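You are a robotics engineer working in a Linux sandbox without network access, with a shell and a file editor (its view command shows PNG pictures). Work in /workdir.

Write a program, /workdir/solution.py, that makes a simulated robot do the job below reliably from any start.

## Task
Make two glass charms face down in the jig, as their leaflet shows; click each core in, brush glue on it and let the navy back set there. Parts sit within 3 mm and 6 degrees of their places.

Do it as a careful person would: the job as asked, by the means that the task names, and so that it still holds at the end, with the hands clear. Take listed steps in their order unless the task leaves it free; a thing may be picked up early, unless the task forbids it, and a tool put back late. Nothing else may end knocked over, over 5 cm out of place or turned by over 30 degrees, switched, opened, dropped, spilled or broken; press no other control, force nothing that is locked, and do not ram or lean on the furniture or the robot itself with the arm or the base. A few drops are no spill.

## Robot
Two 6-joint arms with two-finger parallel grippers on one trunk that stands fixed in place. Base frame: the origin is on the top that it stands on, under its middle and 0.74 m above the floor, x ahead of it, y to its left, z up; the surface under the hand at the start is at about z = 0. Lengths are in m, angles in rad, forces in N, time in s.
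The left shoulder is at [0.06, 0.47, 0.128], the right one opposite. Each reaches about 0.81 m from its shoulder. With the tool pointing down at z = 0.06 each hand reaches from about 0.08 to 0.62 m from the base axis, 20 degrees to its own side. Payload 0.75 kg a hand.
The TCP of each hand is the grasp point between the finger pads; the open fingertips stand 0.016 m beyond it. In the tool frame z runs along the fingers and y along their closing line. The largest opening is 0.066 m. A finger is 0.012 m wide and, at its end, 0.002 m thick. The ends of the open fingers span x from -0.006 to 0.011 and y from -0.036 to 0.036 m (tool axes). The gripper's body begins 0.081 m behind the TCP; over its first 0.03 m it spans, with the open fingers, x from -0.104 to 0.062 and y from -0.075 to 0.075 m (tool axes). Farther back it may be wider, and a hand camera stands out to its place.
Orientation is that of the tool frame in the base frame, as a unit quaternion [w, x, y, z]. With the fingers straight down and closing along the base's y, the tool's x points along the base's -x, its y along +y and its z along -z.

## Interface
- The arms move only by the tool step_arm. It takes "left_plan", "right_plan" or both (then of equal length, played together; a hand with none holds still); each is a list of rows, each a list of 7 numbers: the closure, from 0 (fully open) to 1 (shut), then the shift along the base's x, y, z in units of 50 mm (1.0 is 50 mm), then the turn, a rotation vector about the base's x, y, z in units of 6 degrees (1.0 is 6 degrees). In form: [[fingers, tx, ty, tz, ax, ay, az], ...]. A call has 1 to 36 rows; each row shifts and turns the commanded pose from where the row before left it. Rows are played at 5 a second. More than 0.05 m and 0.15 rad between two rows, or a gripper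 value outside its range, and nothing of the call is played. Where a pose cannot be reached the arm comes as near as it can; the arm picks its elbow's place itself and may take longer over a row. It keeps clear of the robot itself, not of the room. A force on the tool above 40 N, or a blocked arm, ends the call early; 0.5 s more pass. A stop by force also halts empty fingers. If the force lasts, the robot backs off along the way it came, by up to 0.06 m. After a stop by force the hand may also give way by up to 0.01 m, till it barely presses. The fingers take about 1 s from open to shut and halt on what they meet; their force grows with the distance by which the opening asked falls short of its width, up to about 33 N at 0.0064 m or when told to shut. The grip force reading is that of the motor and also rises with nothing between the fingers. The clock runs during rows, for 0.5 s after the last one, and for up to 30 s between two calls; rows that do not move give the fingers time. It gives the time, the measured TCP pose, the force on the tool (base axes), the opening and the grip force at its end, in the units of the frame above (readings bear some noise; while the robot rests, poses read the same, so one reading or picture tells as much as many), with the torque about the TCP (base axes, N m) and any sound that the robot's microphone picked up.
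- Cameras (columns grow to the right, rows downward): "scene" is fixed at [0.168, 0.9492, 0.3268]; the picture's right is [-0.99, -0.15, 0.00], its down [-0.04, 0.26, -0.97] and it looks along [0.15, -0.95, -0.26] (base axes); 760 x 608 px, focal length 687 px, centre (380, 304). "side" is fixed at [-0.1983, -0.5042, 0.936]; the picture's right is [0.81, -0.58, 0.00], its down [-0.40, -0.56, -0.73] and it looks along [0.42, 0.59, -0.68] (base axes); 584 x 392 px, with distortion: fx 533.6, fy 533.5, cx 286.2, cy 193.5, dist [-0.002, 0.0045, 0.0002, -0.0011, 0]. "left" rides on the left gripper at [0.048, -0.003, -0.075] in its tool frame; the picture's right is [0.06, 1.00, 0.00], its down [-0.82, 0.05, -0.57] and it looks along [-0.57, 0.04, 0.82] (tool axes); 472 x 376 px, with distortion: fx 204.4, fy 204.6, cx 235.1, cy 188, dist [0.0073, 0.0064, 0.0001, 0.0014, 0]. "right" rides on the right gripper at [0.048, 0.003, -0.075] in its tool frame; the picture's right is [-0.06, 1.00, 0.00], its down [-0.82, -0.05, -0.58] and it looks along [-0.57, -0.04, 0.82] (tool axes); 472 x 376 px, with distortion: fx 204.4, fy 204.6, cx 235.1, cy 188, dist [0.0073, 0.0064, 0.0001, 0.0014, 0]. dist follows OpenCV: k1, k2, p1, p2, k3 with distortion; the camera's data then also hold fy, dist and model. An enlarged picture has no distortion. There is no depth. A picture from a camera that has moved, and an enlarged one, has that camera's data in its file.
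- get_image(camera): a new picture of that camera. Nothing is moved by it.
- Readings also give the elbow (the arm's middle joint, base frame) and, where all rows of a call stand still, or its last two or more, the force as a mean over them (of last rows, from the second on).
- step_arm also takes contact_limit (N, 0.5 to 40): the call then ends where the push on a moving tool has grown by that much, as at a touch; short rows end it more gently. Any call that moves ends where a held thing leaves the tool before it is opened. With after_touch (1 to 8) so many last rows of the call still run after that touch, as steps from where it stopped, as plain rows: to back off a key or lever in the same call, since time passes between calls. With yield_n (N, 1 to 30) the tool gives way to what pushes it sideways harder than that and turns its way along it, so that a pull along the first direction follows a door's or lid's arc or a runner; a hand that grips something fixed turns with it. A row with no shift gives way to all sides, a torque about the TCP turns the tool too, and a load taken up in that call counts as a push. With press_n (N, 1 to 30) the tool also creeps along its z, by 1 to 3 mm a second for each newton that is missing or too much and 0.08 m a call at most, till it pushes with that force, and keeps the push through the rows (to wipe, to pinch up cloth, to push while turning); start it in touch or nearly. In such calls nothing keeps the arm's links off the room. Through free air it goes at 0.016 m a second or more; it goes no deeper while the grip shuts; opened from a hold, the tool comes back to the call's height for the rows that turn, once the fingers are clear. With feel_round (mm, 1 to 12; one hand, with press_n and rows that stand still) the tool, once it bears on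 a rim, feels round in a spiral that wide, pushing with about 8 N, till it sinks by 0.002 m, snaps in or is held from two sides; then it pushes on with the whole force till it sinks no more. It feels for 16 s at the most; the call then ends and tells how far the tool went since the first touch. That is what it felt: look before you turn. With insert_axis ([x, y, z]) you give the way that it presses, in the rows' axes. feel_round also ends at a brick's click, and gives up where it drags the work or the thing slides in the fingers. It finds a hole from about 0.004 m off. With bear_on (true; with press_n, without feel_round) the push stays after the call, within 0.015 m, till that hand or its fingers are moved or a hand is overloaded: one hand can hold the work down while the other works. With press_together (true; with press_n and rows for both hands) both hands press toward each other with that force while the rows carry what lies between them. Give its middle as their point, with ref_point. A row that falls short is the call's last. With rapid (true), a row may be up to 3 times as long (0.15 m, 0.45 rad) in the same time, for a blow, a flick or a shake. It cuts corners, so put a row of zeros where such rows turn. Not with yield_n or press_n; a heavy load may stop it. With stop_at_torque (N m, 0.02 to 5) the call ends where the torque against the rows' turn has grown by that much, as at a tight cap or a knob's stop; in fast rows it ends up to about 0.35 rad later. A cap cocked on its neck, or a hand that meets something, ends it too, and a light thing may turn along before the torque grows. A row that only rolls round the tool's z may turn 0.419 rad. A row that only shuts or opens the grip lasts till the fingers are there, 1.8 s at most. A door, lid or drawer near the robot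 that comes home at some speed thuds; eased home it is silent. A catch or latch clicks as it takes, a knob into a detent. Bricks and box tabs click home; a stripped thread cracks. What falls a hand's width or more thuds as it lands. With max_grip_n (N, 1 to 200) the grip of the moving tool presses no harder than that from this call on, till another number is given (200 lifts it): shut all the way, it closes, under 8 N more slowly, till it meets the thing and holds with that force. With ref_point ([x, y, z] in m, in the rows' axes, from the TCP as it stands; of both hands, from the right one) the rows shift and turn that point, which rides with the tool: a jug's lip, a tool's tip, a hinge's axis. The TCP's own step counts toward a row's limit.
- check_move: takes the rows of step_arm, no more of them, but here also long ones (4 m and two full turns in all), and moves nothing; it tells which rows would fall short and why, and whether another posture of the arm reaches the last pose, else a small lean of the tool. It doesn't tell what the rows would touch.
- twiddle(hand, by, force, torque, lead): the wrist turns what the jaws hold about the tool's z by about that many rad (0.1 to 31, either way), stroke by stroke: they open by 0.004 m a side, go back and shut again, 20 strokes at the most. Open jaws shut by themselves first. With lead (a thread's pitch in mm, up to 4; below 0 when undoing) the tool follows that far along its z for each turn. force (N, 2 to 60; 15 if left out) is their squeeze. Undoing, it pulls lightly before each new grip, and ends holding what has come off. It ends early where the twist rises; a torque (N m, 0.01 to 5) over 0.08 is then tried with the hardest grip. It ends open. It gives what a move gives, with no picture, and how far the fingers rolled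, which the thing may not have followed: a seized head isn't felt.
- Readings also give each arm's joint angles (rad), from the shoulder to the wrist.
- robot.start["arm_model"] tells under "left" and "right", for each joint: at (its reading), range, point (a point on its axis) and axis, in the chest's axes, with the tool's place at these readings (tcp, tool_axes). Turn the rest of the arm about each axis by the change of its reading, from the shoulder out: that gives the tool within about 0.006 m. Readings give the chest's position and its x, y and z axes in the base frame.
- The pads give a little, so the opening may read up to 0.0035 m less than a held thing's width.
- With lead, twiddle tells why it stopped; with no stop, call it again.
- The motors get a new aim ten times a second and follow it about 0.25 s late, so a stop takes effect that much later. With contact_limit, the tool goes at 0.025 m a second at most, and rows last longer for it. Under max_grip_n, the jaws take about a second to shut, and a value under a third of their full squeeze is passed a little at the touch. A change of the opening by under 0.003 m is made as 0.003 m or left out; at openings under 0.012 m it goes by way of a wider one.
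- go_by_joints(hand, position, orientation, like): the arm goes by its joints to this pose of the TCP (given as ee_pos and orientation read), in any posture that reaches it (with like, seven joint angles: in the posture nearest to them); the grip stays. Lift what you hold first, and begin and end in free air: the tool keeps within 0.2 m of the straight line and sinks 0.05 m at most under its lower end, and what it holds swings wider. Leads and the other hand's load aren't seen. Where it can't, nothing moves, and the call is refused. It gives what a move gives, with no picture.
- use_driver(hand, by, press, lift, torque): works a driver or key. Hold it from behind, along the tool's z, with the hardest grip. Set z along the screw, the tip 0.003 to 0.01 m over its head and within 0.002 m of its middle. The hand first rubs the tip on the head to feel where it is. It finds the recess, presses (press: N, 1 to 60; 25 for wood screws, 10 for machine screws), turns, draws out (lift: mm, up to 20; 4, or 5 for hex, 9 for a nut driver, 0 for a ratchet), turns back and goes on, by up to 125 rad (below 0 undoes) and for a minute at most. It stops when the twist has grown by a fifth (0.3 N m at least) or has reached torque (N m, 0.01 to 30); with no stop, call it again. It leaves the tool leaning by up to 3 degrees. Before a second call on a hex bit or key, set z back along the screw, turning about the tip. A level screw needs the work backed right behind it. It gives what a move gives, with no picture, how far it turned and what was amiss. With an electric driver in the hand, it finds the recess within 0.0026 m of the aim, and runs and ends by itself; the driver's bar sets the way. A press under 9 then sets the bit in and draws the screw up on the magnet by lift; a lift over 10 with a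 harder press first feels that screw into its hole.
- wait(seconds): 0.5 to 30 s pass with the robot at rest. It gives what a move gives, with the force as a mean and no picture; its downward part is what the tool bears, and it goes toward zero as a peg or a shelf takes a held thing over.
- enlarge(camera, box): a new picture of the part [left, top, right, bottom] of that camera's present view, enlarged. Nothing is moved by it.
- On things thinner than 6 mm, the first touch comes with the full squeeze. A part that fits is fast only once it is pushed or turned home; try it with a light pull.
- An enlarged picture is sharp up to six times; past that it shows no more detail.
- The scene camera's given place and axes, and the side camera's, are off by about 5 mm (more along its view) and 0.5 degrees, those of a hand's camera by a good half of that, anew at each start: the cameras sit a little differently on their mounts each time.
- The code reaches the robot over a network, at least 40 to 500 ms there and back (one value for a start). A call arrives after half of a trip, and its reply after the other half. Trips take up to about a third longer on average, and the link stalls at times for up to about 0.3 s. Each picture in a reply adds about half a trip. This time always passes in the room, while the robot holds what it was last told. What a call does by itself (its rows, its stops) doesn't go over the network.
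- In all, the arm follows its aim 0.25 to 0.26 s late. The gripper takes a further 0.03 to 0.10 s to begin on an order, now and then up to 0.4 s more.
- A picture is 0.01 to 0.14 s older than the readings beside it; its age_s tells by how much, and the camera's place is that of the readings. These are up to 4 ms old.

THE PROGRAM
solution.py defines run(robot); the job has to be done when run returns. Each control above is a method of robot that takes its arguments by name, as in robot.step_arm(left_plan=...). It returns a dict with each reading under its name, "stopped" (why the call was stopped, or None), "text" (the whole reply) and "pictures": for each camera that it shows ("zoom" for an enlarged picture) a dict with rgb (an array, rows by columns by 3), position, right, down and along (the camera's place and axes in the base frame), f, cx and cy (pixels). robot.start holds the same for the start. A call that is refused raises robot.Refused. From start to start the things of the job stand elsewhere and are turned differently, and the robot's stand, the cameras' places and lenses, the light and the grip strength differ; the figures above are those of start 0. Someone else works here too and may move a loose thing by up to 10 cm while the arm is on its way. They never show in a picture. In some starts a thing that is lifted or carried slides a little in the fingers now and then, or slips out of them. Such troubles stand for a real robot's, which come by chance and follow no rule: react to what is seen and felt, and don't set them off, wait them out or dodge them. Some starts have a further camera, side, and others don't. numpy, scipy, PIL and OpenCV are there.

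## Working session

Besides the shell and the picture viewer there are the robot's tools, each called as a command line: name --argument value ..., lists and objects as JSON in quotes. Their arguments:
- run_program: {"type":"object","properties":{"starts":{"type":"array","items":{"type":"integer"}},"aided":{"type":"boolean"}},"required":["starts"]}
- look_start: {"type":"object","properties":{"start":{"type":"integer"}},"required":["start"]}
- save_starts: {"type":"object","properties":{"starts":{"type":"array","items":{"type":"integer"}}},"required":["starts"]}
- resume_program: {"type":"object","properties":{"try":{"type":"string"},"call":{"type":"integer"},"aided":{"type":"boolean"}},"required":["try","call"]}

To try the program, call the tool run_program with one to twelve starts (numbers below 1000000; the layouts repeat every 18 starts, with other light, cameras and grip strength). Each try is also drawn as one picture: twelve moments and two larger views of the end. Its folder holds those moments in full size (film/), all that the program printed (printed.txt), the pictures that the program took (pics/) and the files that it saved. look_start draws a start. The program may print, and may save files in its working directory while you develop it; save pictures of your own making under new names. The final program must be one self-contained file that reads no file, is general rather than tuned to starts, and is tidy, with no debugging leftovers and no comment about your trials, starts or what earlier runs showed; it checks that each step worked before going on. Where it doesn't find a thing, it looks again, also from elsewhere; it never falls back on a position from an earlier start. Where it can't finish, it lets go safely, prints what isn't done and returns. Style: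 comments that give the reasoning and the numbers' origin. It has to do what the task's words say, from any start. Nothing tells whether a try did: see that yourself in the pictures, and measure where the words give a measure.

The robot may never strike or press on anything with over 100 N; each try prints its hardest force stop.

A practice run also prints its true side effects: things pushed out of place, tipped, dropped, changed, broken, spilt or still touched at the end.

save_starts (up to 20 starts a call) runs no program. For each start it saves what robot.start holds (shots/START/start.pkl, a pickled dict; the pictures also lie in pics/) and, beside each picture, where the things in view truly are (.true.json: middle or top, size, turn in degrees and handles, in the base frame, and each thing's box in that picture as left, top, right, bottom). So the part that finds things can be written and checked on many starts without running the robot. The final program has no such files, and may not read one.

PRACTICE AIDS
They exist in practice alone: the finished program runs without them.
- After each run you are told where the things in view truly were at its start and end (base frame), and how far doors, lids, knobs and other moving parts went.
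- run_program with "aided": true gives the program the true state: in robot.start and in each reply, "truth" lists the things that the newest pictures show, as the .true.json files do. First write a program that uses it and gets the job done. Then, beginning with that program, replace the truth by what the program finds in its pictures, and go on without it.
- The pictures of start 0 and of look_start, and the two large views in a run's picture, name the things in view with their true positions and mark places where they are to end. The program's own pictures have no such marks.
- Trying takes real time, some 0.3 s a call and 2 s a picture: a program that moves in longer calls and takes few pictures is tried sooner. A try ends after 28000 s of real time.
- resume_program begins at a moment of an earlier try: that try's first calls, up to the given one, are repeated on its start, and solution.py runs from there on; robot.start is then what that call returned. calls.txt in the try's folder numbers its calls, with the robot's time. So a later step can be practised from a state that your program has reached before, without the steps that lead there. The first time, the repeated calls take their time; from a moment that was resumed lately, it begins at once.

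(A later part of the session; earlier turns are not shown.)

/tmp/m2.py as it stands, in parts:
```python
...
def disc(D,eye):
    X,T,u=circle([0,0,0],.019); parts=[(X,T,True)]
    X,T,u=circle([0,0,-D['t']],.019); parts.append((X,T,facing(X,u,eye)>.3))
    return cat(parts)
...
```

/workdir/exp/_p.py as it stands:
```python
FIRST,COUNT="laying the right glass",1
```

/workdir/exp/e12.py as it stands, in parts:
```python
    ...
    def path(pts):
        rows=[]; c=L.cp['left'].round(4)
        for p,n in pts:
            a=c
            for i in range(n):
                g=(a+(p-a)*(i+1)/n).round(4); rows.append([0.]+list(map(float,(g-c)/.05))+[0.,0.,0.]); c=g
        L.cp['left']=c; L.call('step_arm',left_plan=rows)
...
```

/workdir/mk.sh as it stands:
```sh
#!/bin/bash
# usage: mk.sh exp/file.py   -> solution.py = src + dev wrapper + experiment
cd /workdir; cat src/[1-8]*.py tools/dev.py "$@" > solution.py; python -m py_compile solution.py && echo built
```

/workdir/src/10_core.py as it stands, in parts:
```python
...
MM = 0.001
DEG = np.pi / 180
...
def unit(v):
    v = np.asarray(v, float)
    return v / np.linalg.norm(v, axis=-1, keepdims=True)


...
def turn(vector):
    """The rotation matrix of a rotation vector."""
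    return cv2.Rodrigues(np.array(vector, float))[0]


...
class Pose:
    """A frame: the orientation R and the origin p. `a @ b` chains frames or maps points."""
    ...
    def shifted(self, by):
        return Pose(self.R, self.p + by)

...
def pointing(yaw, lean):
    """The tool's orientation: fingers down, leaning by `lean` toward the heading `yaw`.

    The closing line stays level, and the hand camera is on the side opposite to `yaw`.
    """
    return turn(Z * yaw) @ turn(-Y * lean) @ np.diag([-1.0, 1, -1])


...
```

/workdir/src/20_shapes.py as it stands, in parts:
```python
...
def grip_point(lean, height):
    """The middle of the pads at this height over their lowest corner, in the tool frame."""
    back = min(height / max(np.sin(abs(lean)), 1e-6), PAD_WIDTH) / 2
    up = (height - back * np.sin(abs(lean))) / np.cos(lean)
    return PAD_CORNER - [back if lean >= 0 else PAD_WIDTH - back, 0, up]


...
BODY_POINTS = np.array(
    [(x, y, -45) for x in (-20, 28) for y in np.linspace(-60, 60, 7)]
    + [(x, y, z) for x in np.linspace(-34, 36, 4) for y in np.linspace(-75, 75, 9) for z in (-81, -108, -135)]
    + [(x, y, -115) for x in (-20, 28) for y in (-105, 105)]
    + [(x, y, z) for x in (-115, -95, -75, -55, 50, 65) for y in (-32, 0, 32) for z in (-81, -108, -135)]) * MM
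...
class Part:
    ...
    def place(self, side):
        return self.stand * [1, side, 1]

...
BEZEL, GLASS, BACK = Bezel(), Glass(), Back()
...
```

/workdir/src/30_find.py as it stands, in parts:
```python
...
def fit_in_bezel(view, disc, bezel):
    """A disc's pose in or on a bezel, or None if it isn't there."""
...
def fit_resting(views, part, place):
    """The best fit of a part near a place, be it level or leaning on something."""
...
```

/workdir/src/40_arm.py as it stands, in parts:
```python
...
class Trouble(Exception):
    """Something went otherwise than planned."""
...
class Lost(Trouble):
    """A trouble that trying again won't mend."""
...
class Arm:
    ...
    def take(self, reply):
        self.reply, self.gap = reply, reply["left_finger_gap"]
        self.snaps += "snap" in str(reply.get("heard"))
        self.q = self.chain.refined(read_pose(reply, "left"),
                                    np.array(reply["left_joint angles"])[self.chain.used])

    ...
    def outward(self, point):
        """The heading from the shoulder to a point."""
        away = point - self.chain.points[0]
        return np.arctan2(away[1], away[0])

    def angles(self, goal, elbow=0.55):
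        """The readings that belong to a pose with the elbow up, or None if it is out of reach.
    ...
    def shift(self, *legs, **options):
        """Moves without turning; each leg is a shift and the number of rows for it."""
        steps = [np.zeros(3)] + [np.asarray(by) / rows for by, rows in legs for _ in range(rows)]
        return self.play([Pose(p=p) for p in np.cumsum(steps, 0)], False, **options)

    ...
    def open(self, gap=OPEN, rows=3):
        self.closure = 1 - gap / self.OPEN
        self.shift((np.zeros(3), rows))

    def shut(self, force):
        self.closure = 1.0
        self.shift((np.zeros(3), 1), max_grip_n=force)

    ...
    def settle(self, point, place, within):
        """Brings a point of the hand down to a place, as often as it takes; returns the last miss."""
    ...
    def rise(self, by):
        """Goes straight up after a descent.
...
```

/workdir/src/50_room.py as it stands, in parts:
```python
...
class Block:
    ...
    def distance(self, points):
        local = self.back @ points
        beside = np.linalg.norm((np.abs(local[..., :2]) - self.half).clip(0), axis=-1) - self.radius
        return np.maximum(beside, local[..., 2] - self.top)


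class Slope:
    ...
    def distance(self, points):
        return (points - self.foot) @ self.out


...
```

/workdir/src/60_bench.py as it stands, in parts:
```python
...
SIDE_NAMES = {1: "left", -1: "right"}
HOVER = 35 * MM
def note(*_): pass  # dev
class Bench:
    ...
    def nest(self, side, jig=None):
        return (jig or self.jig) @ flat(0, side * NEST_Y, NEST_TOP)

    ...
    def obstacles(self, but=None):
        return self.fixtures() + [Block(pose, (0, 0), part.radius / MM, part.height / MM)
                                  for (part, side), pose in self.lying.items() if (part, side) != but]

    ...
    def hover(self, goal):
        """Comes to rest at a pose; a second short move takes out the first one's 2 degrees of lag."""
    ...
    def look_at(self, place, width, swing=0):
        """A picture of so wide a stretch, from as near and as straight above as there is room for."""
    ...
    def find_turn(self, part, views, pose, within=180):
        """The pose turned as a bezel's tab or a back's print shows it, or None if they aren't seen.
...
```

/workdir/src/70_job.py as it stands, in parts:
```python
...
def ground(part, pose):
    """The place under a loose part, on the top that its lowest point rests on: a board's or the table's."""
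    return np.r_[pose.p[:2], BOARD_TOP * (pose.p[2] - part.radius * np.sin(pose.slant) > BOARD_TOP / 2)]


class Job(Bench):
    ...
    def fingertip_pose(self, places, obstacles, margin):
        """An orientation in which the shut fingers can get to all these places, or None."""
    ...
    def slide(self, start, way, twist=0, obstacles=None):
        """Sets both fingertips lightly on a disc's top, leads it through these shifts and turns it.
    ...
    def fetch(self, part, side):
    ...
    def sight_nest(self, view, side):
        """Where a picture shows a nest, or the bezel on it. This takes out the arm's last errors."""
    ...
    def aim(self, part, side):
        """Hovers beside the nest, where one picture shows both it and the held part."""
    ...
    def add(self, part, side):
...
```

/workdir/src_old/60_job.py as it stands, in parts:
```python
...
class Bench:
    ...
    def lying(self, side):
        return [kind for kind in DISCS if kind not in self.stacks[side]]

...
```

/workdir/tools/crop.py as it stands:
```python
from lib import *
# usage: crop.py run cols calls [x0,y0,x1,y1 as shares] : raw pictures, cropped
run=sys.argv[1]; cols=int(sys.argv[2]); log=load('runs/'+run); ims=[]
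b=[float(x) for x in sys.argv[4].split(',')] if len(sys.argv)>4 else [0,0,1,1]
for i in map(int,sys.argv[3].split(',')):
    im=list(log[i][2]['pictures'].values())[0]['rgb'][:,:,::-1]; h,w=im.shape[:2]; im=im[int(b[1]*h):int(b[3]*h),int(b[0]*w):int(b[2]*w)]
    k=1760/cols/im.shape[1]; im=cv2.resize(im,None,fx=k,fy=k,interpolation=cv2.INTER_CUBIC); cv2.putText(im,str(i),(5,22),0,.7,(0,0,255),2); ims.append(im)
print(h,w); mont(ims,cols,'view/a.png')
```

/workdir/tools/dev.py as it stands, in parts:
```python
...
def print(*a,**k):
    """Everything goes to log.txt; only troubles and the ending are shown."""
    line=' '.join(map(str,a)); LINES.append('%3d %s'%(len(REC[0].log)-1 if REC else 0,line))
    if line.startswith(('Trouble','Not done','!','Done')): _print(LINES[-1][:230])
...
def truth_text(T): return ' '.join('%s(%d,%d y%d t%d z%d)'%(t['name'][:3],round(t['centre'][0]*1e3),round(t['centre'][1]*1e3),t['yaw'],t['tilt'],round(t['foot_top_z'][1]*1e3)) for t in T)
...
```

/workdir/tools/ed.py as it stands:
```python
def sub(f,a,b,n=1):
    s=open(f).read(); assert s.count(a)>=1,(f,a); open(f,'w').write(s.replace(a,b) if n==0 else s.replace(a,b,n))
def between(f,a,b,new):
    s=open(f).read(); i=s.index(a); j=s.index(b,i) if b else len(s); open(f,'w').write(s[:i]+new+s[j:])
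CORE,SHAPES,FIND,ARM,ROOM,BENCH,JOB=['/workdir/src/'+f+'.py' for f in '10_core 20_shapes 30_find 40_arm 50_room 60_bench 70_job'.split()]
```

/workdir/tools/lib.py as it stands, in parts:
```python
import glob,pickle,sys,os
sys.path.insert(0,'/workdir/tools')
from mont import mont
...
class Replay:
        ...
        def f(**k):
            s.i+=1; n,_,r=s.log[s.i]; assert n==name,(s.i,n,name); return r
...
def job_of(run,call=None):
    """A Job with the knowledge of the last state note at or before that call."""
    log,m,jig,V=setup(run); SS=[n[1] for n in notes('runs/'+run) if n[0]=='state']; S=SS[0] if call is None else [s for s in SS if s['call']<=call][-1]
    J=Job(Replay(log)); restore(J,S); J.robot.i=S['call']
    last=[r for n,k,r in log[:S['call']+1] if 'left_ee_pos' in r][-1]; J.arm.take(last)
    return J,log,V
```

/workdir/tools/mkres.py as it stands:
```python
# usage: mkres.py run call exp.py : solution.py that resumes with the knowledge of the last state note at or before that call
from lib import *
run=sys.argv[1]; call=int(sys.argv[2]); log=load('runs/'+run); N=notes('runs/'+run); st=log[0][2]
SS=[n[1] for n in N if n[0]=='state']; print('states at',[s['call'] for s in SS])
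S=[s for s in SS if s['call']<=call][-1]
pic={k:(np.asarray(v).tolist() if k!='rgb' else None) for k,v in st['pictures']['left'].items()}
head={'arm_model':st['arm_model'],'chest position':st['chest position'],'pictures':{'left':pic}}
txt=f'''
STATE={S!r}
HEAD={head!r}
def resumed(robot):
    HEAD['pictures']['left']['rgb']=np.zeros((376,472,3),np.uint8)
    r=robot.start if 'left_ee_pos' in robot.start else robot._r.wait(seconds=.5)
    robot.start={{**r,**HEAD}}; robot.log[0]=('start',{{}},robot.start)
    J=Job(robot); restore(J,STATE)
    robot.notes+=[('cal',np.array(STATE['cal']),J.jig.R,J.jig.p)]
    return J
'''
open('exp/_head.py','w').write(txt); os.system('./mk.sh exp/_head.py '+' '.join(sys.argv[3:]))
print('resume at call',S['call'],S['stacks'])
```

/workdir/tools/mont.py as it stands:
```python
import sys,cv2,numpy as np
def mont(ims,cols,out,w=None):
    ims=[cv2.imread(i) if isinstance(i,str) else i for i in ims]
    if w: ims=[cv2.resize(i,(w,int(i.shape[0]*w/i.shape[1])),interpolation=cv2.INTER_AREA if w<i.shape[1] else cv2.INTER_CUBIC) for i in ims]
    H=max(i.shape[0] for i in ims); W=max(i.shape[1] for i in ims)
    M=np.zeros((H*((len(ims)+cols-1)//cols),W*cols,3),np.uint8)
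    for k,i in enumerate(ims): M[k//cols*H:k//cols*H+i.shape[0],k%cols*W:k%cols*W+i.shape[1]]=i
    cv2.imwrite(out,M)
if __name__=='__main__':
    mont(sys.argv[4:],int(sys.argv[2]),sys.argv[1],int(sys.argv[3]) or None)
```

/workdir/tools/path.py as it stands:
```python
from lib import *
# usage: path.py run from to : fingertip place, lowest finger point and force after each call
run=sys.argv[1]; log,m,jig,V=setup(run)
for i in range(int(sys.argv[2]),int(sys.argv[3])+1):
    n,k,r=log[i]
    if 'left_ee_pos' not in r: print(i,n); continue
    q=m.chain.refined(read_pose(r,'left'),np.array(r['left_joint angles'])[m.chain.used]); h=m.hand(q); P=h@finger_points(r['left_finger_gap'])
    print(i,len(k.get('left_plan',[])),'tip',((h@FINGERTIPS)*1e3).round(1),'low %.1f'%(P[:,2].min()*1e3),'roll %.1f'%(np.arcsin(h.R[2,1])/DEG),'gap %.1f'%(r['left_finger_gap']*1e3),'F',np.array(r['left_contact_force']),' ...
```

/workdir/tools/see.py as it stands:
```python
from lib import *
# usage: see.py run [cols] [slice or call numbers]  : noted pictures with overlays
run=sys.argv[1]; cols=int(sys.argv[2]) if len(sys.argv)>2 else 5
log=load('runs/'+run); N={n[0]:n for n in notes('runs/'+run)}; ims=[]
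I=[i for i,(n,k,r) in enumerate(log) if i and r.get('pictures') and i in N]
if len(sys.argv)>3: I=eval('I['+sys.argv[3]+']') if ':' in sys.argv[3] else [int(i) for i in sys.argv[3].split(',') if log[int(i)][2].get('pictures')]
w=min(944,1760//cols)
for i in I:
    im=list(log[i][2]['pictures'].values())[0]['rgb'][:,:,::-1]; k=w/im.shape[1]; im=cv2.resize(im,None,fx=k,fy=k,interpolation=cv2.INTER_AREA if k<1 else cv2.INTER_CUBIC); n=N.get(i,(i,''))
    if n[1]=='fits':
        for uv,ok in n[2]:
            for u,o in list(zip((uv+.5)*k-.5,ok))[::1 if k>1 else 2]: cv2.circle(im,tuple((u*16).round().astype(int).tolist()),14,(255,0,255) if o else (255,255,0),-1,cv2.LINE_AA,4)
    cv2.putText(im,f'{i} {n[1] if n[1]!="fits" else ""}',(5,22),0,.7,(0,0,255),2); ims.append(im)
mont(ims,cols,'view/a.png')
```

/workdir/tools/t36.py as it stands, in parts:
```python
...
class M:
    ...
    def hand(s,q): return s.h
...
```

```bash
cd /workdir && awk '$1>=66 && $1<=180' runs/047_start10/log.txt | cut -c1-170; cat > /tmp/t.py <<'EOF'
import sys; sys.path.insert(0,'/workdir/tools')
from lib import *
J,log,V=job_of('047_start6',1000); J.arm.closure=0
pose=J.lying[BEZEL,-1]
fit=max((fit_resting([V[i]],BEZEL,pose.p) for i in (68,70)),key=lambda f:f.support); pose=J.find_turn(BEZEL,[V[68],V[70]],fit.pose); J.lying[BEZEL,-1]=pose
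obs=J.obstacles(but=(BEZEL,-1)); place=ground(BEZEL,pose)+4*MM*Z
for lean in range(20,51,5):
    s=''
    for yaw in range(-75,76,15):
        R=pointing(J.arm.outward(place)+yaw*DEG,lean*DEG); g=Pose(R,place-R@grip_point(lean*DEG,0)); q=J.arm.angles(g,.3); q2=J.arm.angles(g.shifted(.05*Z),.3)
        d=np.min([o.distance(g@BODY_POINTS) for o in obs],0)
        s+=' %3.0f%s/%3s'%(d.min()*1e3,(BODY_POINTS[d.argmin()]*1e3).round().astype(int).tolist(),'-' if q2 is None else '%.1f'%q2[2])
    print(lean,s.replace(', ',','))
EOF
python /tmp/t.py
```

```text
 67    pick [ 0.45 -0.76 -0.37]
 73    held [ 0.48 -0.41  0.01] 0.5 0.86
 74   tab -2
 77    lay [-0.45  0.19 -0.13]
 82    inspect tab -2 0.92 TRUE bra(294,199 y-92 t0 z28)
 82    bezel at [-1.   -0.32 -0.35] 0
 86   examine bezel [392.46  94.25  -0.2 ] 0 0.99 [0.06 0.76 0.02 0.25]
 90 bezel -1 [ 0.11  0.12 -0.01] 0.91 yaw -60 lean 5
 93    pick [ 0.31  0.33 -0.59]
 99    held [ 0.07 -0.47 -0.3 ] 0.7 0.89
100   tab 0
107    lay [ 0.41 -0.24  0.8 ]
112    inspect tab -5 0.96 TRUE bra(294,120 y-95 t0 z28)
112    bezel at [-0.39  0.68 -0.17] 0
112 Trouble: the right bezel lies askew.
116   examine bezel [275.72 117.48  19.76] 1 0.95 [0.53 1.08 0.06 0.36]
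120 bezel -1 [ 0.14 -0.04  0.02] 0.96 yaw -18 lean 1
123    pick [ 0.25 -0.26 -0.  ]
127 Trouble: the held thing has left the fingers.
131    inspect tab 0 0.29 TRUE 
131    bezel at [-0.82  0.82 -0.47] 1
131 Trouble: the right bezel isn't down between the pins.
135   examine bezel [299.47 105.57  21.58] 28 0.27 [0.25 0.25 0.07 0.04]
147 board 1 [-0.   0.1 -0. ] 0
147 board -1 [-0.05  0.1  -0.  ] 0
149   ring [283.51 121.74  20.  ] 0.5
151   ring [274.6 186.8  20. ] 0.56
155   examine bezel [276.08 196.31  19.61] 1 0.93 [0.47 1.08 0.07 0.41]
155   ring [283.  104.2  11. ] 0.49
157   ring [425.6  99.3   3. ] 0.96
161   examine bezel [424.9   99.26  -0.01] 0 0.98 [0.08 0.81 0.03 0.24]
165 bezel -1 [ 0.02  0.34 -0.11] 0.94 yaw -142 lean -10
168    pick [-0.71 -0.02  0.04]
174    held [-0.09 -0.17  0.07] 0.0 0.98
175   tab 0
179    lay [ 0.11 -0.04 -0.46]
20   -0[-75,-32,-81]/  -   0[-55,-32,-81]/0.3   0[-34,-56,-81]/0.6  -8[-34,-56,-81]/0.8  -6[-11,-56,-81]/0.9  -1[-11,-56,-81]/0.9  -8[13,-38,-81]/0.9  -5[13,-38,-108]/0.8  -5[13,-19,-108]/0.6  -5[36,0,-81]/0.3  -1[36,0,-81]/  -
25    3[-75,-32,-81]/  -   3[-75,-32,-81]/0.6   6[-55,-32,-81]/0.8  -5[-34,-56,-81]/0.9  -4[-34,-56,-81]/1.0  -4[-11,-56,-81]/1.0  -4[28,-40,-45]/1.0  -5[13,-38,-81]/0.9  -7[13,-19,-108]/0.8  -7[13,0,-108]/0.6  -2[13,0,-108]/  -
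30    6[-75,-32,-81]/  -   6[-75,-32,-81]/0.7   7[-75,-32,-81]/0.9  -0[-20,-60,-45]/1.1  -8[-34,-56,-81]/1.2  -0[-11,-56,-81]/1.2  -7[-11,-38,-81]/1.2  -3[-11,-38,-108]/1.1 -11[13,-19,-81]/0.9  -7[13,0,-81]/0.7  -3[13,0,-81]/  -
35   16[-75,-32,-81]/  -   9[-75,-32,-81]/0.8   8[-75,-32,-81]/1.0   5[-20,-60,-45]/1.2  -5[-20,-60,-45]/1.3  -4[-34,-56,-81]/1.3  -6[-11,-38,-81]/1.3  -4[-11,-38,-81]/1.2 -10[28,-20,-45]/1.0  -7[-11,0,-108]/0.8  -3[28,0,-45]/  -
40   12[28,105,-115]/  -  16[28,105,-115]/0.8  12[-75,-32,-81]/1.1   9[-75,-32,-81]/1.3  -2[-20,-60,-45]/1.4  -2[-34,-56,-81]/1.4  -6[-34,-38,-81]/1.4  -6[28,-40,-45]/1.3  -9[-11,-19,-81]/1.1  -7[28,0,-45]/0.8  -7[28,0,-45]/  -
45    3[28,105,-115]/  -   8[28,105,-115]/0.9  15[28,-60,-45]/1.2  13[-75,-32,-81]/1.4   3[-20,-60,-45]/1.5  -3[-20,-40,-45]/1.5  -7[-34,-38,-81]/1.5  -4[28,-40,-45]/1.4 -12[28,-20,-45]/1.2 -12[28,0,-45]/0.9  -9[28,0,-45]/  -
50   -6[28,105,-115]/  -   0[28,105,-115]/1.0  10[28,-60,-45]/1.2  10[28,-60,-45]/1.4   8[-20,-60,-45]/1.5  -2[-20,-40,-45]/  -  -5[-20,-40,-45]/1.5  -5[-34,-38,-81]/1.4 -11[28,-20,-45]/1.2 -12[28,0,-45]/1.0  -8[28,0,-45]/  -
```

resume_program --try "047_start7" --call 189 --aided true

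```text
start 7: the program ran to its end; ended at 726 s after 96 calls; force stops 0; side effects: none; picture: runs/049_start7/film.png
truly, at the start (base frame, m): brass bezel middle [0.403, 0.253, 0.004], turned -39.0 degrees; glass cabochon middle [0.202, 0.436, 0.018], turned -87.0 degrees; picture disc middle [0.285, 0.37, 0.019], turned -87.0 degrees; navy card back middle [0.357, 0.373, 0.019], turned -87.0 degrees; brass bezel middle [0.284, -0.033, 0.012], turned 48.0 degrees; glass cabochon middle [0.194, -0.042, 0.018], turned -109.0 degrees; picture disc middle [0.292, -0.002, 0.019], turned -109.0 degrees; navy card back middle [0.361, -0.026, 0.019], turned -109.0 degrees; inked core middle [0.282, 0.44, 0.02], turned -87.0 degrees; inked core middle [0.27, -0.068, 0.02], turned -109.0 degrees; brush glue middle [0.331, -0.089, 0.068], turned -109.0 degrees; right layer board middle [0.276, -0.034, 0.022], turned -109.0 degrees; sample charm middle [0.355, 0.443, 0.014], turned -87.0 degrees; left layer board middle [0.278, 0.405, 0.009], turned -87.0 degrees; spine strap middle [0.235, -0.199, 0.021], turned -90.0 degrees; album page middle [0.375, -0.199, 0.017], turned -90.0 degrees
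truly, at the end (base frame, m): brass bezel middle [0.295, 0.2, 0.024], turned -93.0 degrees; glass cabochon middle [0.286, 0.2, 0.02], turned -90.0 degrees; picture disc middle [0.285, 0.37, 0.019], turned -87.0 degrees; navy card back middle [0.357, 0.373, 0.019], turned -87.0 degrees; brass bezel middle [0.224, 0.036, 0.004], turned 110.0 degrees; glass cabochon middle [0.232, 0.041, 0.004], turned 118.0 degrees; picture disc middle [0.25, -0.002, 0.009], turned -92.0 degrees; navy card back middle [0.346, -0.033, 0.019], turned -98.0 degrees; inked core middle [0.282, 0.44, 0.02], turned -87.0 degrees; inked core middle [0.26, -0.092, 0.02], turned -87.0 degrees; brush glue middle [0.329, -0.101, 0.068], turned -98.0 degrees; right layer board middle [0.264, -0.057, 0.022], turned -98.0 degrees; album front cover middle [0.375, -0.375, 0.018], turned -90.0 degrees; album page middle [0.375, -0.463, 0.017], turned -90.0 degrees; page board middle [0.375, -0.375, 0.008], turned -90.0 degrees; album page middle [0.375, -0.287, 0.017], turned -90.0 degrees
 15 Trouble: the right glass didn't lie right.
 30 Trouble: the right glass didn't lie right.
 45 Trouble: the right glass didn't lie right.
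 48 Trouble: the right glass isn't in the bezel.
 73 Trouble: the edge isn't seen clearly.
 94 Trouble: the edge isn't seen clearly.
 94 Not done, because the edge isn't seen clearly: laying the right glass.
```

```bash
cd /workdir && cut -c1-170 runs/049_start7/log.txt | head -40; python tools/path.py 049_start7 4 15; python tools/see.py 049_start7 4 3,18,33,48
```

```text
  3    nest [0.14 0.05 0.3 ] 0.95 [0.26 0.07] 0.83
  3    in bezel 0.35 0.64
  3    inspect tab 0 0 TRUE bra(295,120 y-89 t0 z28) gla(285,122 y-91 t12 z32)
  3    disc at [-0.47  1.56  0.  ] 12
 15 Trouble: the right glass didn't lie right.
 18    nest [0.06 0.29 0.18] 0.95 [-0.19 -0.95] 0.88
 18    in bezel 0.51 0.89
 18    inspect tab 0 0 TRUE bra(294,120 y-86 t0 z28) gla(285,121 y-89 t12 z31)
 18    disc at [0.25 1.27 0.  ] 12
 30 Trouble: the right glass didn't lie right.
 33    nest [-0.11  0.39  0.55] 0.8 [ 0.29 -0.6 ] 0.27
 33    in bezel 0.22 0.64
 33    inspect tab 0 0 TRUE bra(298,108 y-115 t0 z28) gla(290,112 y-121 t8 z29)
 33    disc at [ 2.16 -5.52  0.  ] 0
 45 Trouble: the right glass didn't lie right.
 48    nest [-0.19  0.15  0.17] 0.76 [ 0.31 -0.74] 0.26
 48    in bezel 0.21 0.62
 48 Trouble: the right glass isn't in the bezel.
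 52   examine glass [283.6  110.84  24.58] 29 0.88 [0.29 0.15 0.03 0.57]
 59   slide from [-0.24  0.24 -2.8 ] by [-66.88 -67.78   0.  ] 0
 60    slid [9.14 7.14 0.14] 0.6
 61    slid [ 1.25  1.94 -2.64] -0.3
 62    slid [-10.14  -3.6  -12.76] -0.8
 63    slid [  2.94  -0.72 -16.71] 0.5
 64    slid [ -0.76   0.36 -22.64] 0.1
 65    slid [  4.52   2.5  -23.28] 0.2
 66    slid [  3.03   0.83 -23.1 ] -0.0
 67    slid [  0.05  -0.83 -23.53] -0.0
 73 glass -1 [15.9   4.11  0.43] 0.83 yaw 71 lean 0
 73 Trouble: the edge isn't seen clearly.
 78   examine glass [232.71  47.89   6.36] 5 0.95 [0.09 0.1  0.02 0.7 ]
 85   slide from [ 0.38 -0.61 -4.66] by [-6.55 -8.12  0.  ] 0
 86    slid [6.64 6.44 0.05] 0.6
 87    slid [1.6  1.02 0.18] 0.1
 88    slid [0.01 0.44 0.17] -0.0
 94 glass -1 [ 0.17 -1.42 -0.56] 0.9 yaw 71 lean 0
 94 Trouble: the edge isn't seen clearly.
 94 Not done, because the edge isn't seen clearly: laying the right glass.
4 2 tip [278.9 116.   72.3] low 72.2 roll -0.0 gap 48.8 F [ 5.5 -8.6 -1.5] q   
5 9 tip [280.1 119.9  75.9] low 75.0 roll 1.9 gap 48.8 F [-3.2  5.3 -5.1] q   
6 1 tip [280.8 115.5  74.9] low 74.8 roll -0.1 gap 48.8 F [ 6.  -9.9  0.7] q   
7 20 tip [281.9 118.8  70.1] low 69.7 roll -0.8 gap 48.8 F [ 2.9 -3.7  1.7] q   
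8 20 tip [280.2 118.1  41.7] low 41.0 roll -1.3 gap 48.8 F [0.1 1.1 3.5] q   
9 20 tip [280.7 117.6  29.3] low 28.5 roll -1.4 gap 48.8 F [ 1.8 -1.2  4.5] q   
10 20 tip [279.2 119.   27.5] low 26.9 roll -1.2 gap 48.8 F [ 3.4 -2.8  4.2] q   
11 20 tip [279.6 118.2  28.6] low 28.0 roll -1.2 gap 48.8 F [ 1.6 -2.   2.9] q   
12 20 tip [280.  118.3  28.9] low 28.3 roll -1.2 gap 48.8 F [ 3.4 -3.5  4.2] q   
13 1 tip [280.2 122.9  27.4] low 27.2 roll -0.5 gap 26.7 F [ 1.4  2.7 12.3] q   
14 1 tip [280.1 119.9  27.5] low 26.9 roll -1.1 gap 49.6 F [0.1 1.  2.5] q   
15 8 tip [279.8 118.1  66.6] low 65.7 roll -1.7 gap 49.6 F [ 0.2  1.2 -7.5] q   
```

View /workdir/view/a.png

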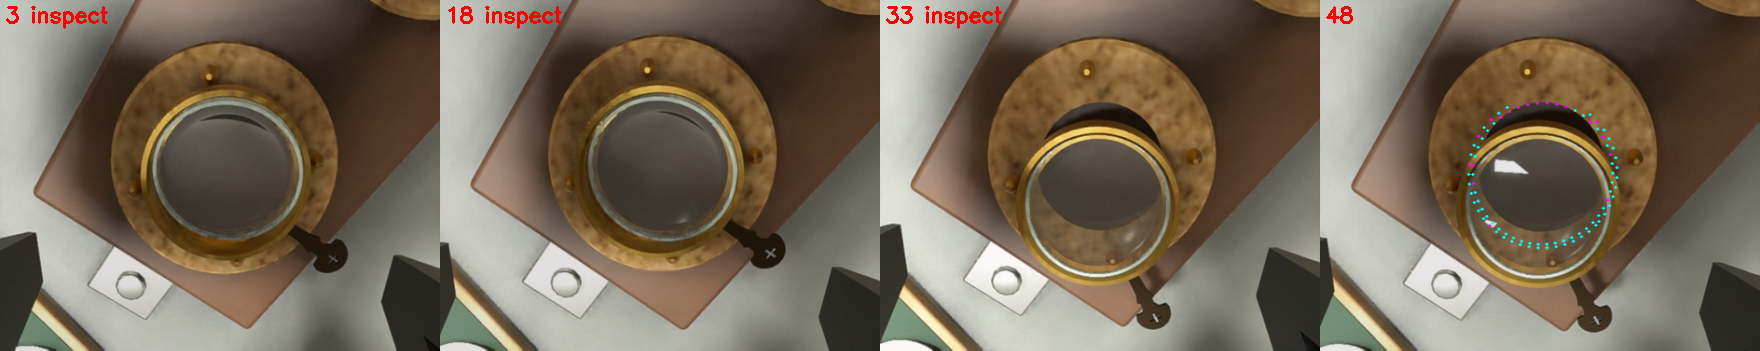

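```bash
cd /workdir && cat > exp/h2.py <<'EOF'
def experiment(robot):
    J=resumed(robot); arm=J.arm; side=-1
    def see():
        v=J.look_at(J.nest(side).p+5*MM*Z,.09); b=J.sight_nest(v,side); p=fit_in_bezel(v,GLASS,b)
        print('!',p and ((p.p-b.p)*1e3,round(p.slant/DEG)),truth_text([t for t in robot.log[-1][2]['truth'] if np.hypot(*(np.array(t['centre'])-b.p)[:2])<.025])); note('pic')
        return b,p
    for ang,r,drag,force in VARIANTS:
        b,p=see()
        if p is None or p.slant<2*DEG: return
        u=unit((p.p-b.p)*[1,1,0]); touch=p@(2*MM*Z)+turn(Z*ang*DEG)@u*r*MM; touch[2]=max(touch[2],b.p[2]+6*MM)
        R,tip=J.fingertip_pose([touch+5*MM*Z],J.obstacles(),1*MM)
        arm.shut(10); J.hover(Pose(R,touch+25*MM*Z-R@tip)); arm.settle(tip,touch+4*MM*Z,np.ones(3)*MM)
        arm.shift((np.zeros(3),10),press_n=force); print('!  pressed',(arm.hand@tip-touch)*1e3)
        for k in range(3*(drag>0)):
            arm.shift((-u*drag*MM/2,6),press_n=force); print('!  dragged',(arm.hand@tip-touch)*1e3)
        arm.rise(HOVER)
    see()
EOF
echo 'VARIANTS=[(90,11,0,3),(90,11,4,3),(-90,11,4,3),(130,11,4,3)]' > exp/_p.py; python tools/mkres.py 047_start7 189 exp/_p.py exp/h2.py
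```

```text
built
states at [39, 39, 66, 134, 156, 189, 192]
resume at call 189 {1: 2, -1: 2}
```

resume_program --try "047_start7" --call 189 --aided true

```text
start 7: the program ran to its end; ended at 591 s after 53 calls; force stops 0; side effects: none; picture: runs/050_start7/film.png
truly, at the start (base frame, m): brass bezel middle [0.403, 0.253, 0.004], turned -39.0 degrees; glass cabochon middle [0.202, 0.436, 0.018], turned -87.0 degrees; picture disc middle [0.285, 0.37, 0.019], turned -87.0 degrees; navy card back middle [0.357, 0.373, 0.019], turned -87.0 degrees; brass bezel middle [0.284, -0.033, 0.012], turned 48.0 degrees; glass cabochon middle [0.194, -0.042, 0.018], turned -109.0 degrees; picture disc middle [0.292, -0.002, 0.019], turned -109.0 degrees; navy card back middle [0.361, -0.026, 0.019], turned -109.0 degrees; inked core middle [0.282, 0.44, 0.02], turned -87.0 degrees; inked core middle [0.27, -0.068, 0.02], turned -109.0 degrees; brush glue middle [0.331, -0.089, 0.068], turned -109.0 degrees; right layer board middle [0.276, -0.034, 0.022], turned -109.0 degrees; sample charm middle [0.355, 0.443, 0.014], turned -87.0 degrees; left layer board middle [0.278, 0.405, 0.009], turned -87.0 degrees; spine strap middle [0.235, -0.199, 0.021], turned -90.0 degrees; album page middle [0.375, -0.199, 0.017], turned -90.0 degrees
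truly, at the end (base frame, m): brass bezel middle [0.295, 0.2, 0.024], turned -93.0 degrees; glass cabochon middle [0.286, 0.2, 0.02], turned -90.0 degrees; picture disc middle [0.285, 0.37, 0.019], turned -87.0 degrees; navy card back middle [0.357, 0.373, 0.019], turned -87.0 degrees; brass bezel middle [0.295, 0.12, 0.024], turned -90.0 degrees; glass cabochon middle [0.286, 0.121, 0.023], turned -91.0 degrees; picture disc middle [0.278, 0.014, 0.016], turned -104.0 degrees; navy card back middle [0.358, -0.023, 0.019], turned -109.0 degrees; inked core middle [0.282, 0.44, 0.02], turned -87.0 degrees; inked core middle [0.263, -0.067, 0.02], turned -97.0 degrees; right layer board middle [0.274, -0.032, 0.022], turned -109.0 degrees; brush glue middle [0.329, -0.087, 0.068], turned -109.0 degrees; album front cover middle [0.375, -0.375, 0.018], turned -90.0 degrees; album page middle [0.375, -0.463, 0.017], turned -90.0 degrees; page board middle [0.375, -0.375, 0.008], turned -90.0 degrees; album page middle [0.375, -0.287, 0.017], turned -90.0 degrees
  3 ! (array([-0.46,  1.53,  4.48]), 12) bra(295,120 y-89 t0 z28) gla(285,122 y-91 t12 z32)
  9 !  pressed [ 0.88 -0.68  0.17]
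 13 ! (array([0.17, 1.69, 4.29]), 12) bra(295,120 y-89 t0 z28) gla(285,122 y-92 t14 z32)
 19 !  pressed [ 0.62 -0.72  0.55]
 20 !  dragged [ 0.72 -0.82  0.25]
 21 !  dragged [ 0.77 -0.99  0.13]
 22 !  dragged [ 0.67 -3.17 -0.29]
 26 ! (array([0.27, 1.49, 4.76]), 12) bra(295,120 y-90 t0 z28) gla(286,122 y-92 t13 z31)
 33 !  pressed [ 0.8  -1.55 -0.29]
 34 !  dragged [ 0.82 -1.52 -0.19]
 35 !  dragged [ 0.72 -1.68 -0.29]
 36 !  dragged [ 0.32 -3.76 -0.61]
 40 ! (array([0.32, 1.39, 4.68]), 12) bra(295,120 y-90 t0 z28) gla(286,121 y-92 t13 z31)
 46 !  pressed [ 0.61 -1.   -1.61]
 47 !  dragged [ 0.61 -1.01 -1.61]
 48 !  dragged [ 0.62 -1.07 -1.61]
 49 !  dragged [ 0.73 -1.83 -1.81]
 53 ! (array([0.3 , 1.42, 4.98]), 12) bra(295,120 y-90 t0 z28) gla(286,121 y-91 t13 z32)
```

```bash
cd /workdir && cat > /tmp/e.py <<'EOF'
from ed import *
between(JOB,'''        if disc is GLASS:
            self.push_glass_in''','''    def add(self''','''        if disc is GLASS:
            raise Lost(f"the {SIDE_NAMES[side]} glass is wedged in its bezel")
        # One that hangs is drawn on against the far wall, so that it drops in.
        by = -off - 3.2 * MM * unit(off) * (disc is not BACK)
        touch = pose @ (disc.height * Z) + min(np.linalg.norm(by), 5 * MM) * unit(off) / 2 * (pose.slant > 2 * DEG)
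        self.slide(touch, np.array([by]), twist)
        raise Trouble(f"the {SIDE_NAMES[side]} {disc.name} didn't lie right")

''')
EOF
PYTHONPATH=tools python /tmp/e.py; cat > exp/h3.py <<'EOF'
def experiment(robot):
    J=resumed(robot); arm=J.arm; J.fetch(GLASS,1); place=J.aim(GLASS,1); middle=J.held[1].p
    def st(tag):
        h=arm.hand@middle; print('!',tag,(h-st.last)*1e3,arm.reply['left_contact_force'],arm.reply['left_ft_torque'],round(arm.reply['time']-st.t,1)); st.last=h; st.t=arm.reply['time']
    st.t=0
    for k in range(5):
        st.last=place.p+14*MM*Z; arm.settle(middle,st.last,np.ones(3)*MM); st('settled')
        if k%2==0: arm.shift((np.zeros(3),1)); st('  one row')
        else: arm.take(robot.wait(seconds=2)); st('  wait')
        arm.shift((np.zeros(3),6)); st('  six rows')
    arm.open(45*MM,1); st('  open'); arm.open(52*MM,1); st('  open')
EOF
python tools/mkres.py 047_start12 91 exp/h3.py
```

```text
built
states at [38, 38, 65, 91, 114, 137, 162, 185, 206, 215, 239, 246, 282, 308, 320, 345, 373, 377]
resume at call 91 {1: 1, -1: 1}
```

resume_program --try "047_start12" --call 91

```text
start 12: the program ran to its end; ended at 333 s after 41 calls; force stops 0; side effects: none; picture: runs/051_start12/film.png
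truly, at the start (base frame, m): brass bezel middle [0.375, 0.475, 0.004], turned 80.0 degrees; glass cabochon middle [0.253, 0.374, 0.018], turned -84.0 degrees; picture disc middle [0.34, 0.313, 0.019], turned -84.0 degrees; navy card back middle [0.412, 0.321, 0.019], turned -84.0 degrees; brass bezel middle [0.152, -0.032, 0.004], turned 145.0 degrees; glass cabochon middle [0.253, -0.093, 0.018], turned -91.0 degrees; picture disc middle [0.334, -0.024, 0.019], turned -91.0 degrees; navy card back middle [0.406, -0.024, 0.019], turned -91.0 degrees; inked core middle [0.333, 0.383, 0.02], turned -84.0 degrees; inked core middle [0.333, -0.094, 0.02], turned -91.0 degrees; album page middle [0.375, -0.463, 0.017], turned -90.0 degrees; album page middle [0.375, -0.551, 0.017], turned -90.0 degrees; album front cover middle [0.375, -0.375, 0.018], turned -90.0 degrees; album leaflet middle [0.559, -0.375, 0.133], turned -90.0 degrees; page board middle [0.375, -0.375, 0.008], turned -90.0 degrees; nut board middle [0.245, -0.525, 0.004], turned -90.0 degrees
truly, at the end (base frame, m): brass bezel middle [0.294, 0.2, 0.024], turned -93.0 degrees; glass cabochon middle [0.285, 0.2, 0.02], turned -92.0 degrees; picture disc middle [0.34, 0.313, 0.019], turned -84.0 degrees; navy card back middle [0.412, 0.321, 0.019], turned -84.0 degrees; brass bezel middle [0.295, 0.12, 0.024], turned -90.0 degrees; glass cabochon middle [0.253, -0.093, 0.018], turned -91.0 degrees; picture disc middle [0.334, -0.024, 0.019], turned -91.0 degrees; navy card back middle [0.406, -0.024, 0.019], turned -91.0 degrees; inked core middle [0.333, 0.383, 0.02], turned -84.0 degrees; inked core middle [0.333, -0.094, 0.02], turned -91.0 degrees; left layer board middle [0.332, 0.348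, 0.009], turned -84.0 degrees; album page middle [0.375, -0.463, 0.017], turned -90.0 degrees; album page middle [0.375, -0.551, 0.017], turned -90.0 degrees; album front cover middle [0.375, -0.375, 0.018], turned -90.0 degrees; album leaflet middle [0.559, -0.375, 0.133], turned -90.0 degrees; page board middle [0.375, -0.375, 0.008], turned -90.0 degrees
 17 ! settled [-0.19 -0.17  0.91] [2.1, -1.1, 5.8] [0.22, 0.13, -0.11] 255.3
 18 !   one row [-0.3   0.09 -0.3 ] [1.8, 0.0, 5.4] [0.22, 0.14, -0.13] 1.0
 19 !   six rows [-0.    0.25 -0.49] [1.4, -0.2, 4.4] [0.16, 0.13, -0.04] 1.9
 22 ! settled [0.33 0.56 0.12] [2.3, -0.7, 4.3] [0.2, 0.16, -0.06] 14.2
 23 !   wait [-0.31  0.19 -1.  ] [1.8, -0.8, 4.5] [0.18, 0.14, -0.07] 2.8
 24 !   six rows [-0.33  0.22 -0.4 ] [0.5, -0.2, 4.3] [0.18, 0.15, -0.07] 1.9
 27 ! settled [0.13 0.25 0.12] [1.1, -0.3, 4.4] [0.21, 0.13, -0.05] 14.2
 28 !   one row [-0.2  0.1 -0.2] [1.0, 0.6, 3.9] [0.2, 0.14, -0.05] 1.0
 29 !   six rows [-0.23  0.02 -0.5 ] [0.7, 0.0, 4.6] [0.16, 0.14, -0.01] 1.9
 32 ! settled [ 0.04 -0.9   0.41] [1.9, -1.2, 5.5] [0.22, 0.19, -0.08] 14.3
 33 !   wait [-0.61  0.53 -0.79] [0.4, -0.1, 5.0] [0.17, 0.17, -0.04] 2.8
 34 !   six rows [-0.32  0.23 -0.4 ] [0.1, 0.8, 3.6] [0.09, 0.08, -0.02] 1.9
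 37 ! settled [ 0.01 -0.47 -0.3 ] [2.0, 0.2, 4.6] [0.23, 0.16, -0.01] 14.2
 38 !   one row [-0.22  0.13 -0.19] [1.2, 0.1, 4.6] [0.19, 0.18, -0.01] 1.0
 39 !   six rows [-0.5  -0.11 -0.5 ] [0.0, 0.6, 3.0] [0.08, 0.1, 0.01] 1.9
 40 !   open [-0.22 -0.32 -0.31] [1.8, -2.4, 4.2] [0.26, 0.11, -0.01] 1.1
 41 !   open [-0.   0.1 -0.1] [1.0, -0.2, 0.0] [0.05, 0.06, -0.01] 1.6
```

```bash
cd /workdir && python tools/path.py 047_start7 71 91 | cut -c1-110; python tools/crop.py 047_start7 4 70,105,107,111
```

```text
71 1 tip [287.3 -42.4  63.3] low 62.8 roll -1.0 gap 0.0 F [-3.7  7.5  0.4] q   
72 8 tip [289.3 -43.   42.3] low 40.0 roll 1.4 gap 0.0 F [  6.2 -15.9  -1.6] q   
73 1 tip [288.6 -45.3  58.8] low 56.4 roll 0.3 gap 0.0 F [  5.5 -14.1  -1. ] q   
74 20 tip [289.4 -44.5  61.2] low 58.7 roll -0.2 gap 0.0 F [ 2.5 -5.   0.7] q   
75 20 tip [289.3 -45.3  31.7] low 29.1 roll -0.6 gap 0.0 F [ 1.3 -0.7  3.5] q   
76 20 tip [289.  -44.9  14.3] low 11.7 roll -0.6 gap 0.0 F [0.9 0.  4.5] q   
77 3 tip [285.9 -40.6  10. ] low 7.4 roll -0.3 gap 0.0 F [  6.4 -13.9   3.7] q   
78 3 tip [279.2 -33.4  10. ] low 7.5 roll -0.0 gap 0.0 F [  6.2 -14.5   1.9] q   
79 3 tip [273.2 -29.8  10. ] low 7.5 roll -0.1 gap 0.0 F [  6.  -12.8  -1.6] q   
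80 3 tip [267.2 -23.6  10.4] low 8.0 roll -0.0 gap 0.0 F [  6.2 -12.   -3.6] q   
81 3 tip [264.  -19.9  14. ] low 11.5 roll 0.0 gap 0.0 F [  6.3 -13.4  -4. ] q   
82 3 tip [258.9 -14.   14.9] low 12.4 roll 0.3 gap 0.0 F [  4.1 -14.3  -2.8] q   
83 3 tip [253.7  -9.5  15. ] low 12.5 roll 0.2 gap 0.0 F [  4.6 -13.8  -2.2] q   
84 3 tip [249.2  -5.   15. ] low 12.5 roll 0.4 gap 0.0 F [  5.8 -13.2  -3.4] q   
85 3 tip [244.5   0.1  14.6] low 12.2 roll 0.3 gap 0.0 F [  5.1 -12.7  -2.7] q   
86 3 tip [239.4   4.8  15.4] low 12.9 roll 0.3 gap 0.0 F [  4.4 -11.6  -3.2] q   
87 3 tip [234.7   8.8  14.8] low 12.3 roll 0.4 gap 0.0 F [  4.1 -13.1  -1.4] q   
88 3 tip [229.8  15.4  15.2] low 12.7 roll 0.4 gap 0.0 F [  3.6 -12.8  -3.4] q   
89 2 tip [231.4  11.3  19.2] low 16.7 roll 0.2 gap 0.0 F [-2.3  6.5 -2.7] q   
90 8 tip [233.4   4.8  65.2] low 62.6 roll -0.5 gap 0.0 F [-0.8  0.8 -7.4] q   
91 10 tip [278.3  75.3 240.2] low 240.0 roll -0.1 gap 0.0 F [-8.3 13.8 -9.1] q   
376 472
```

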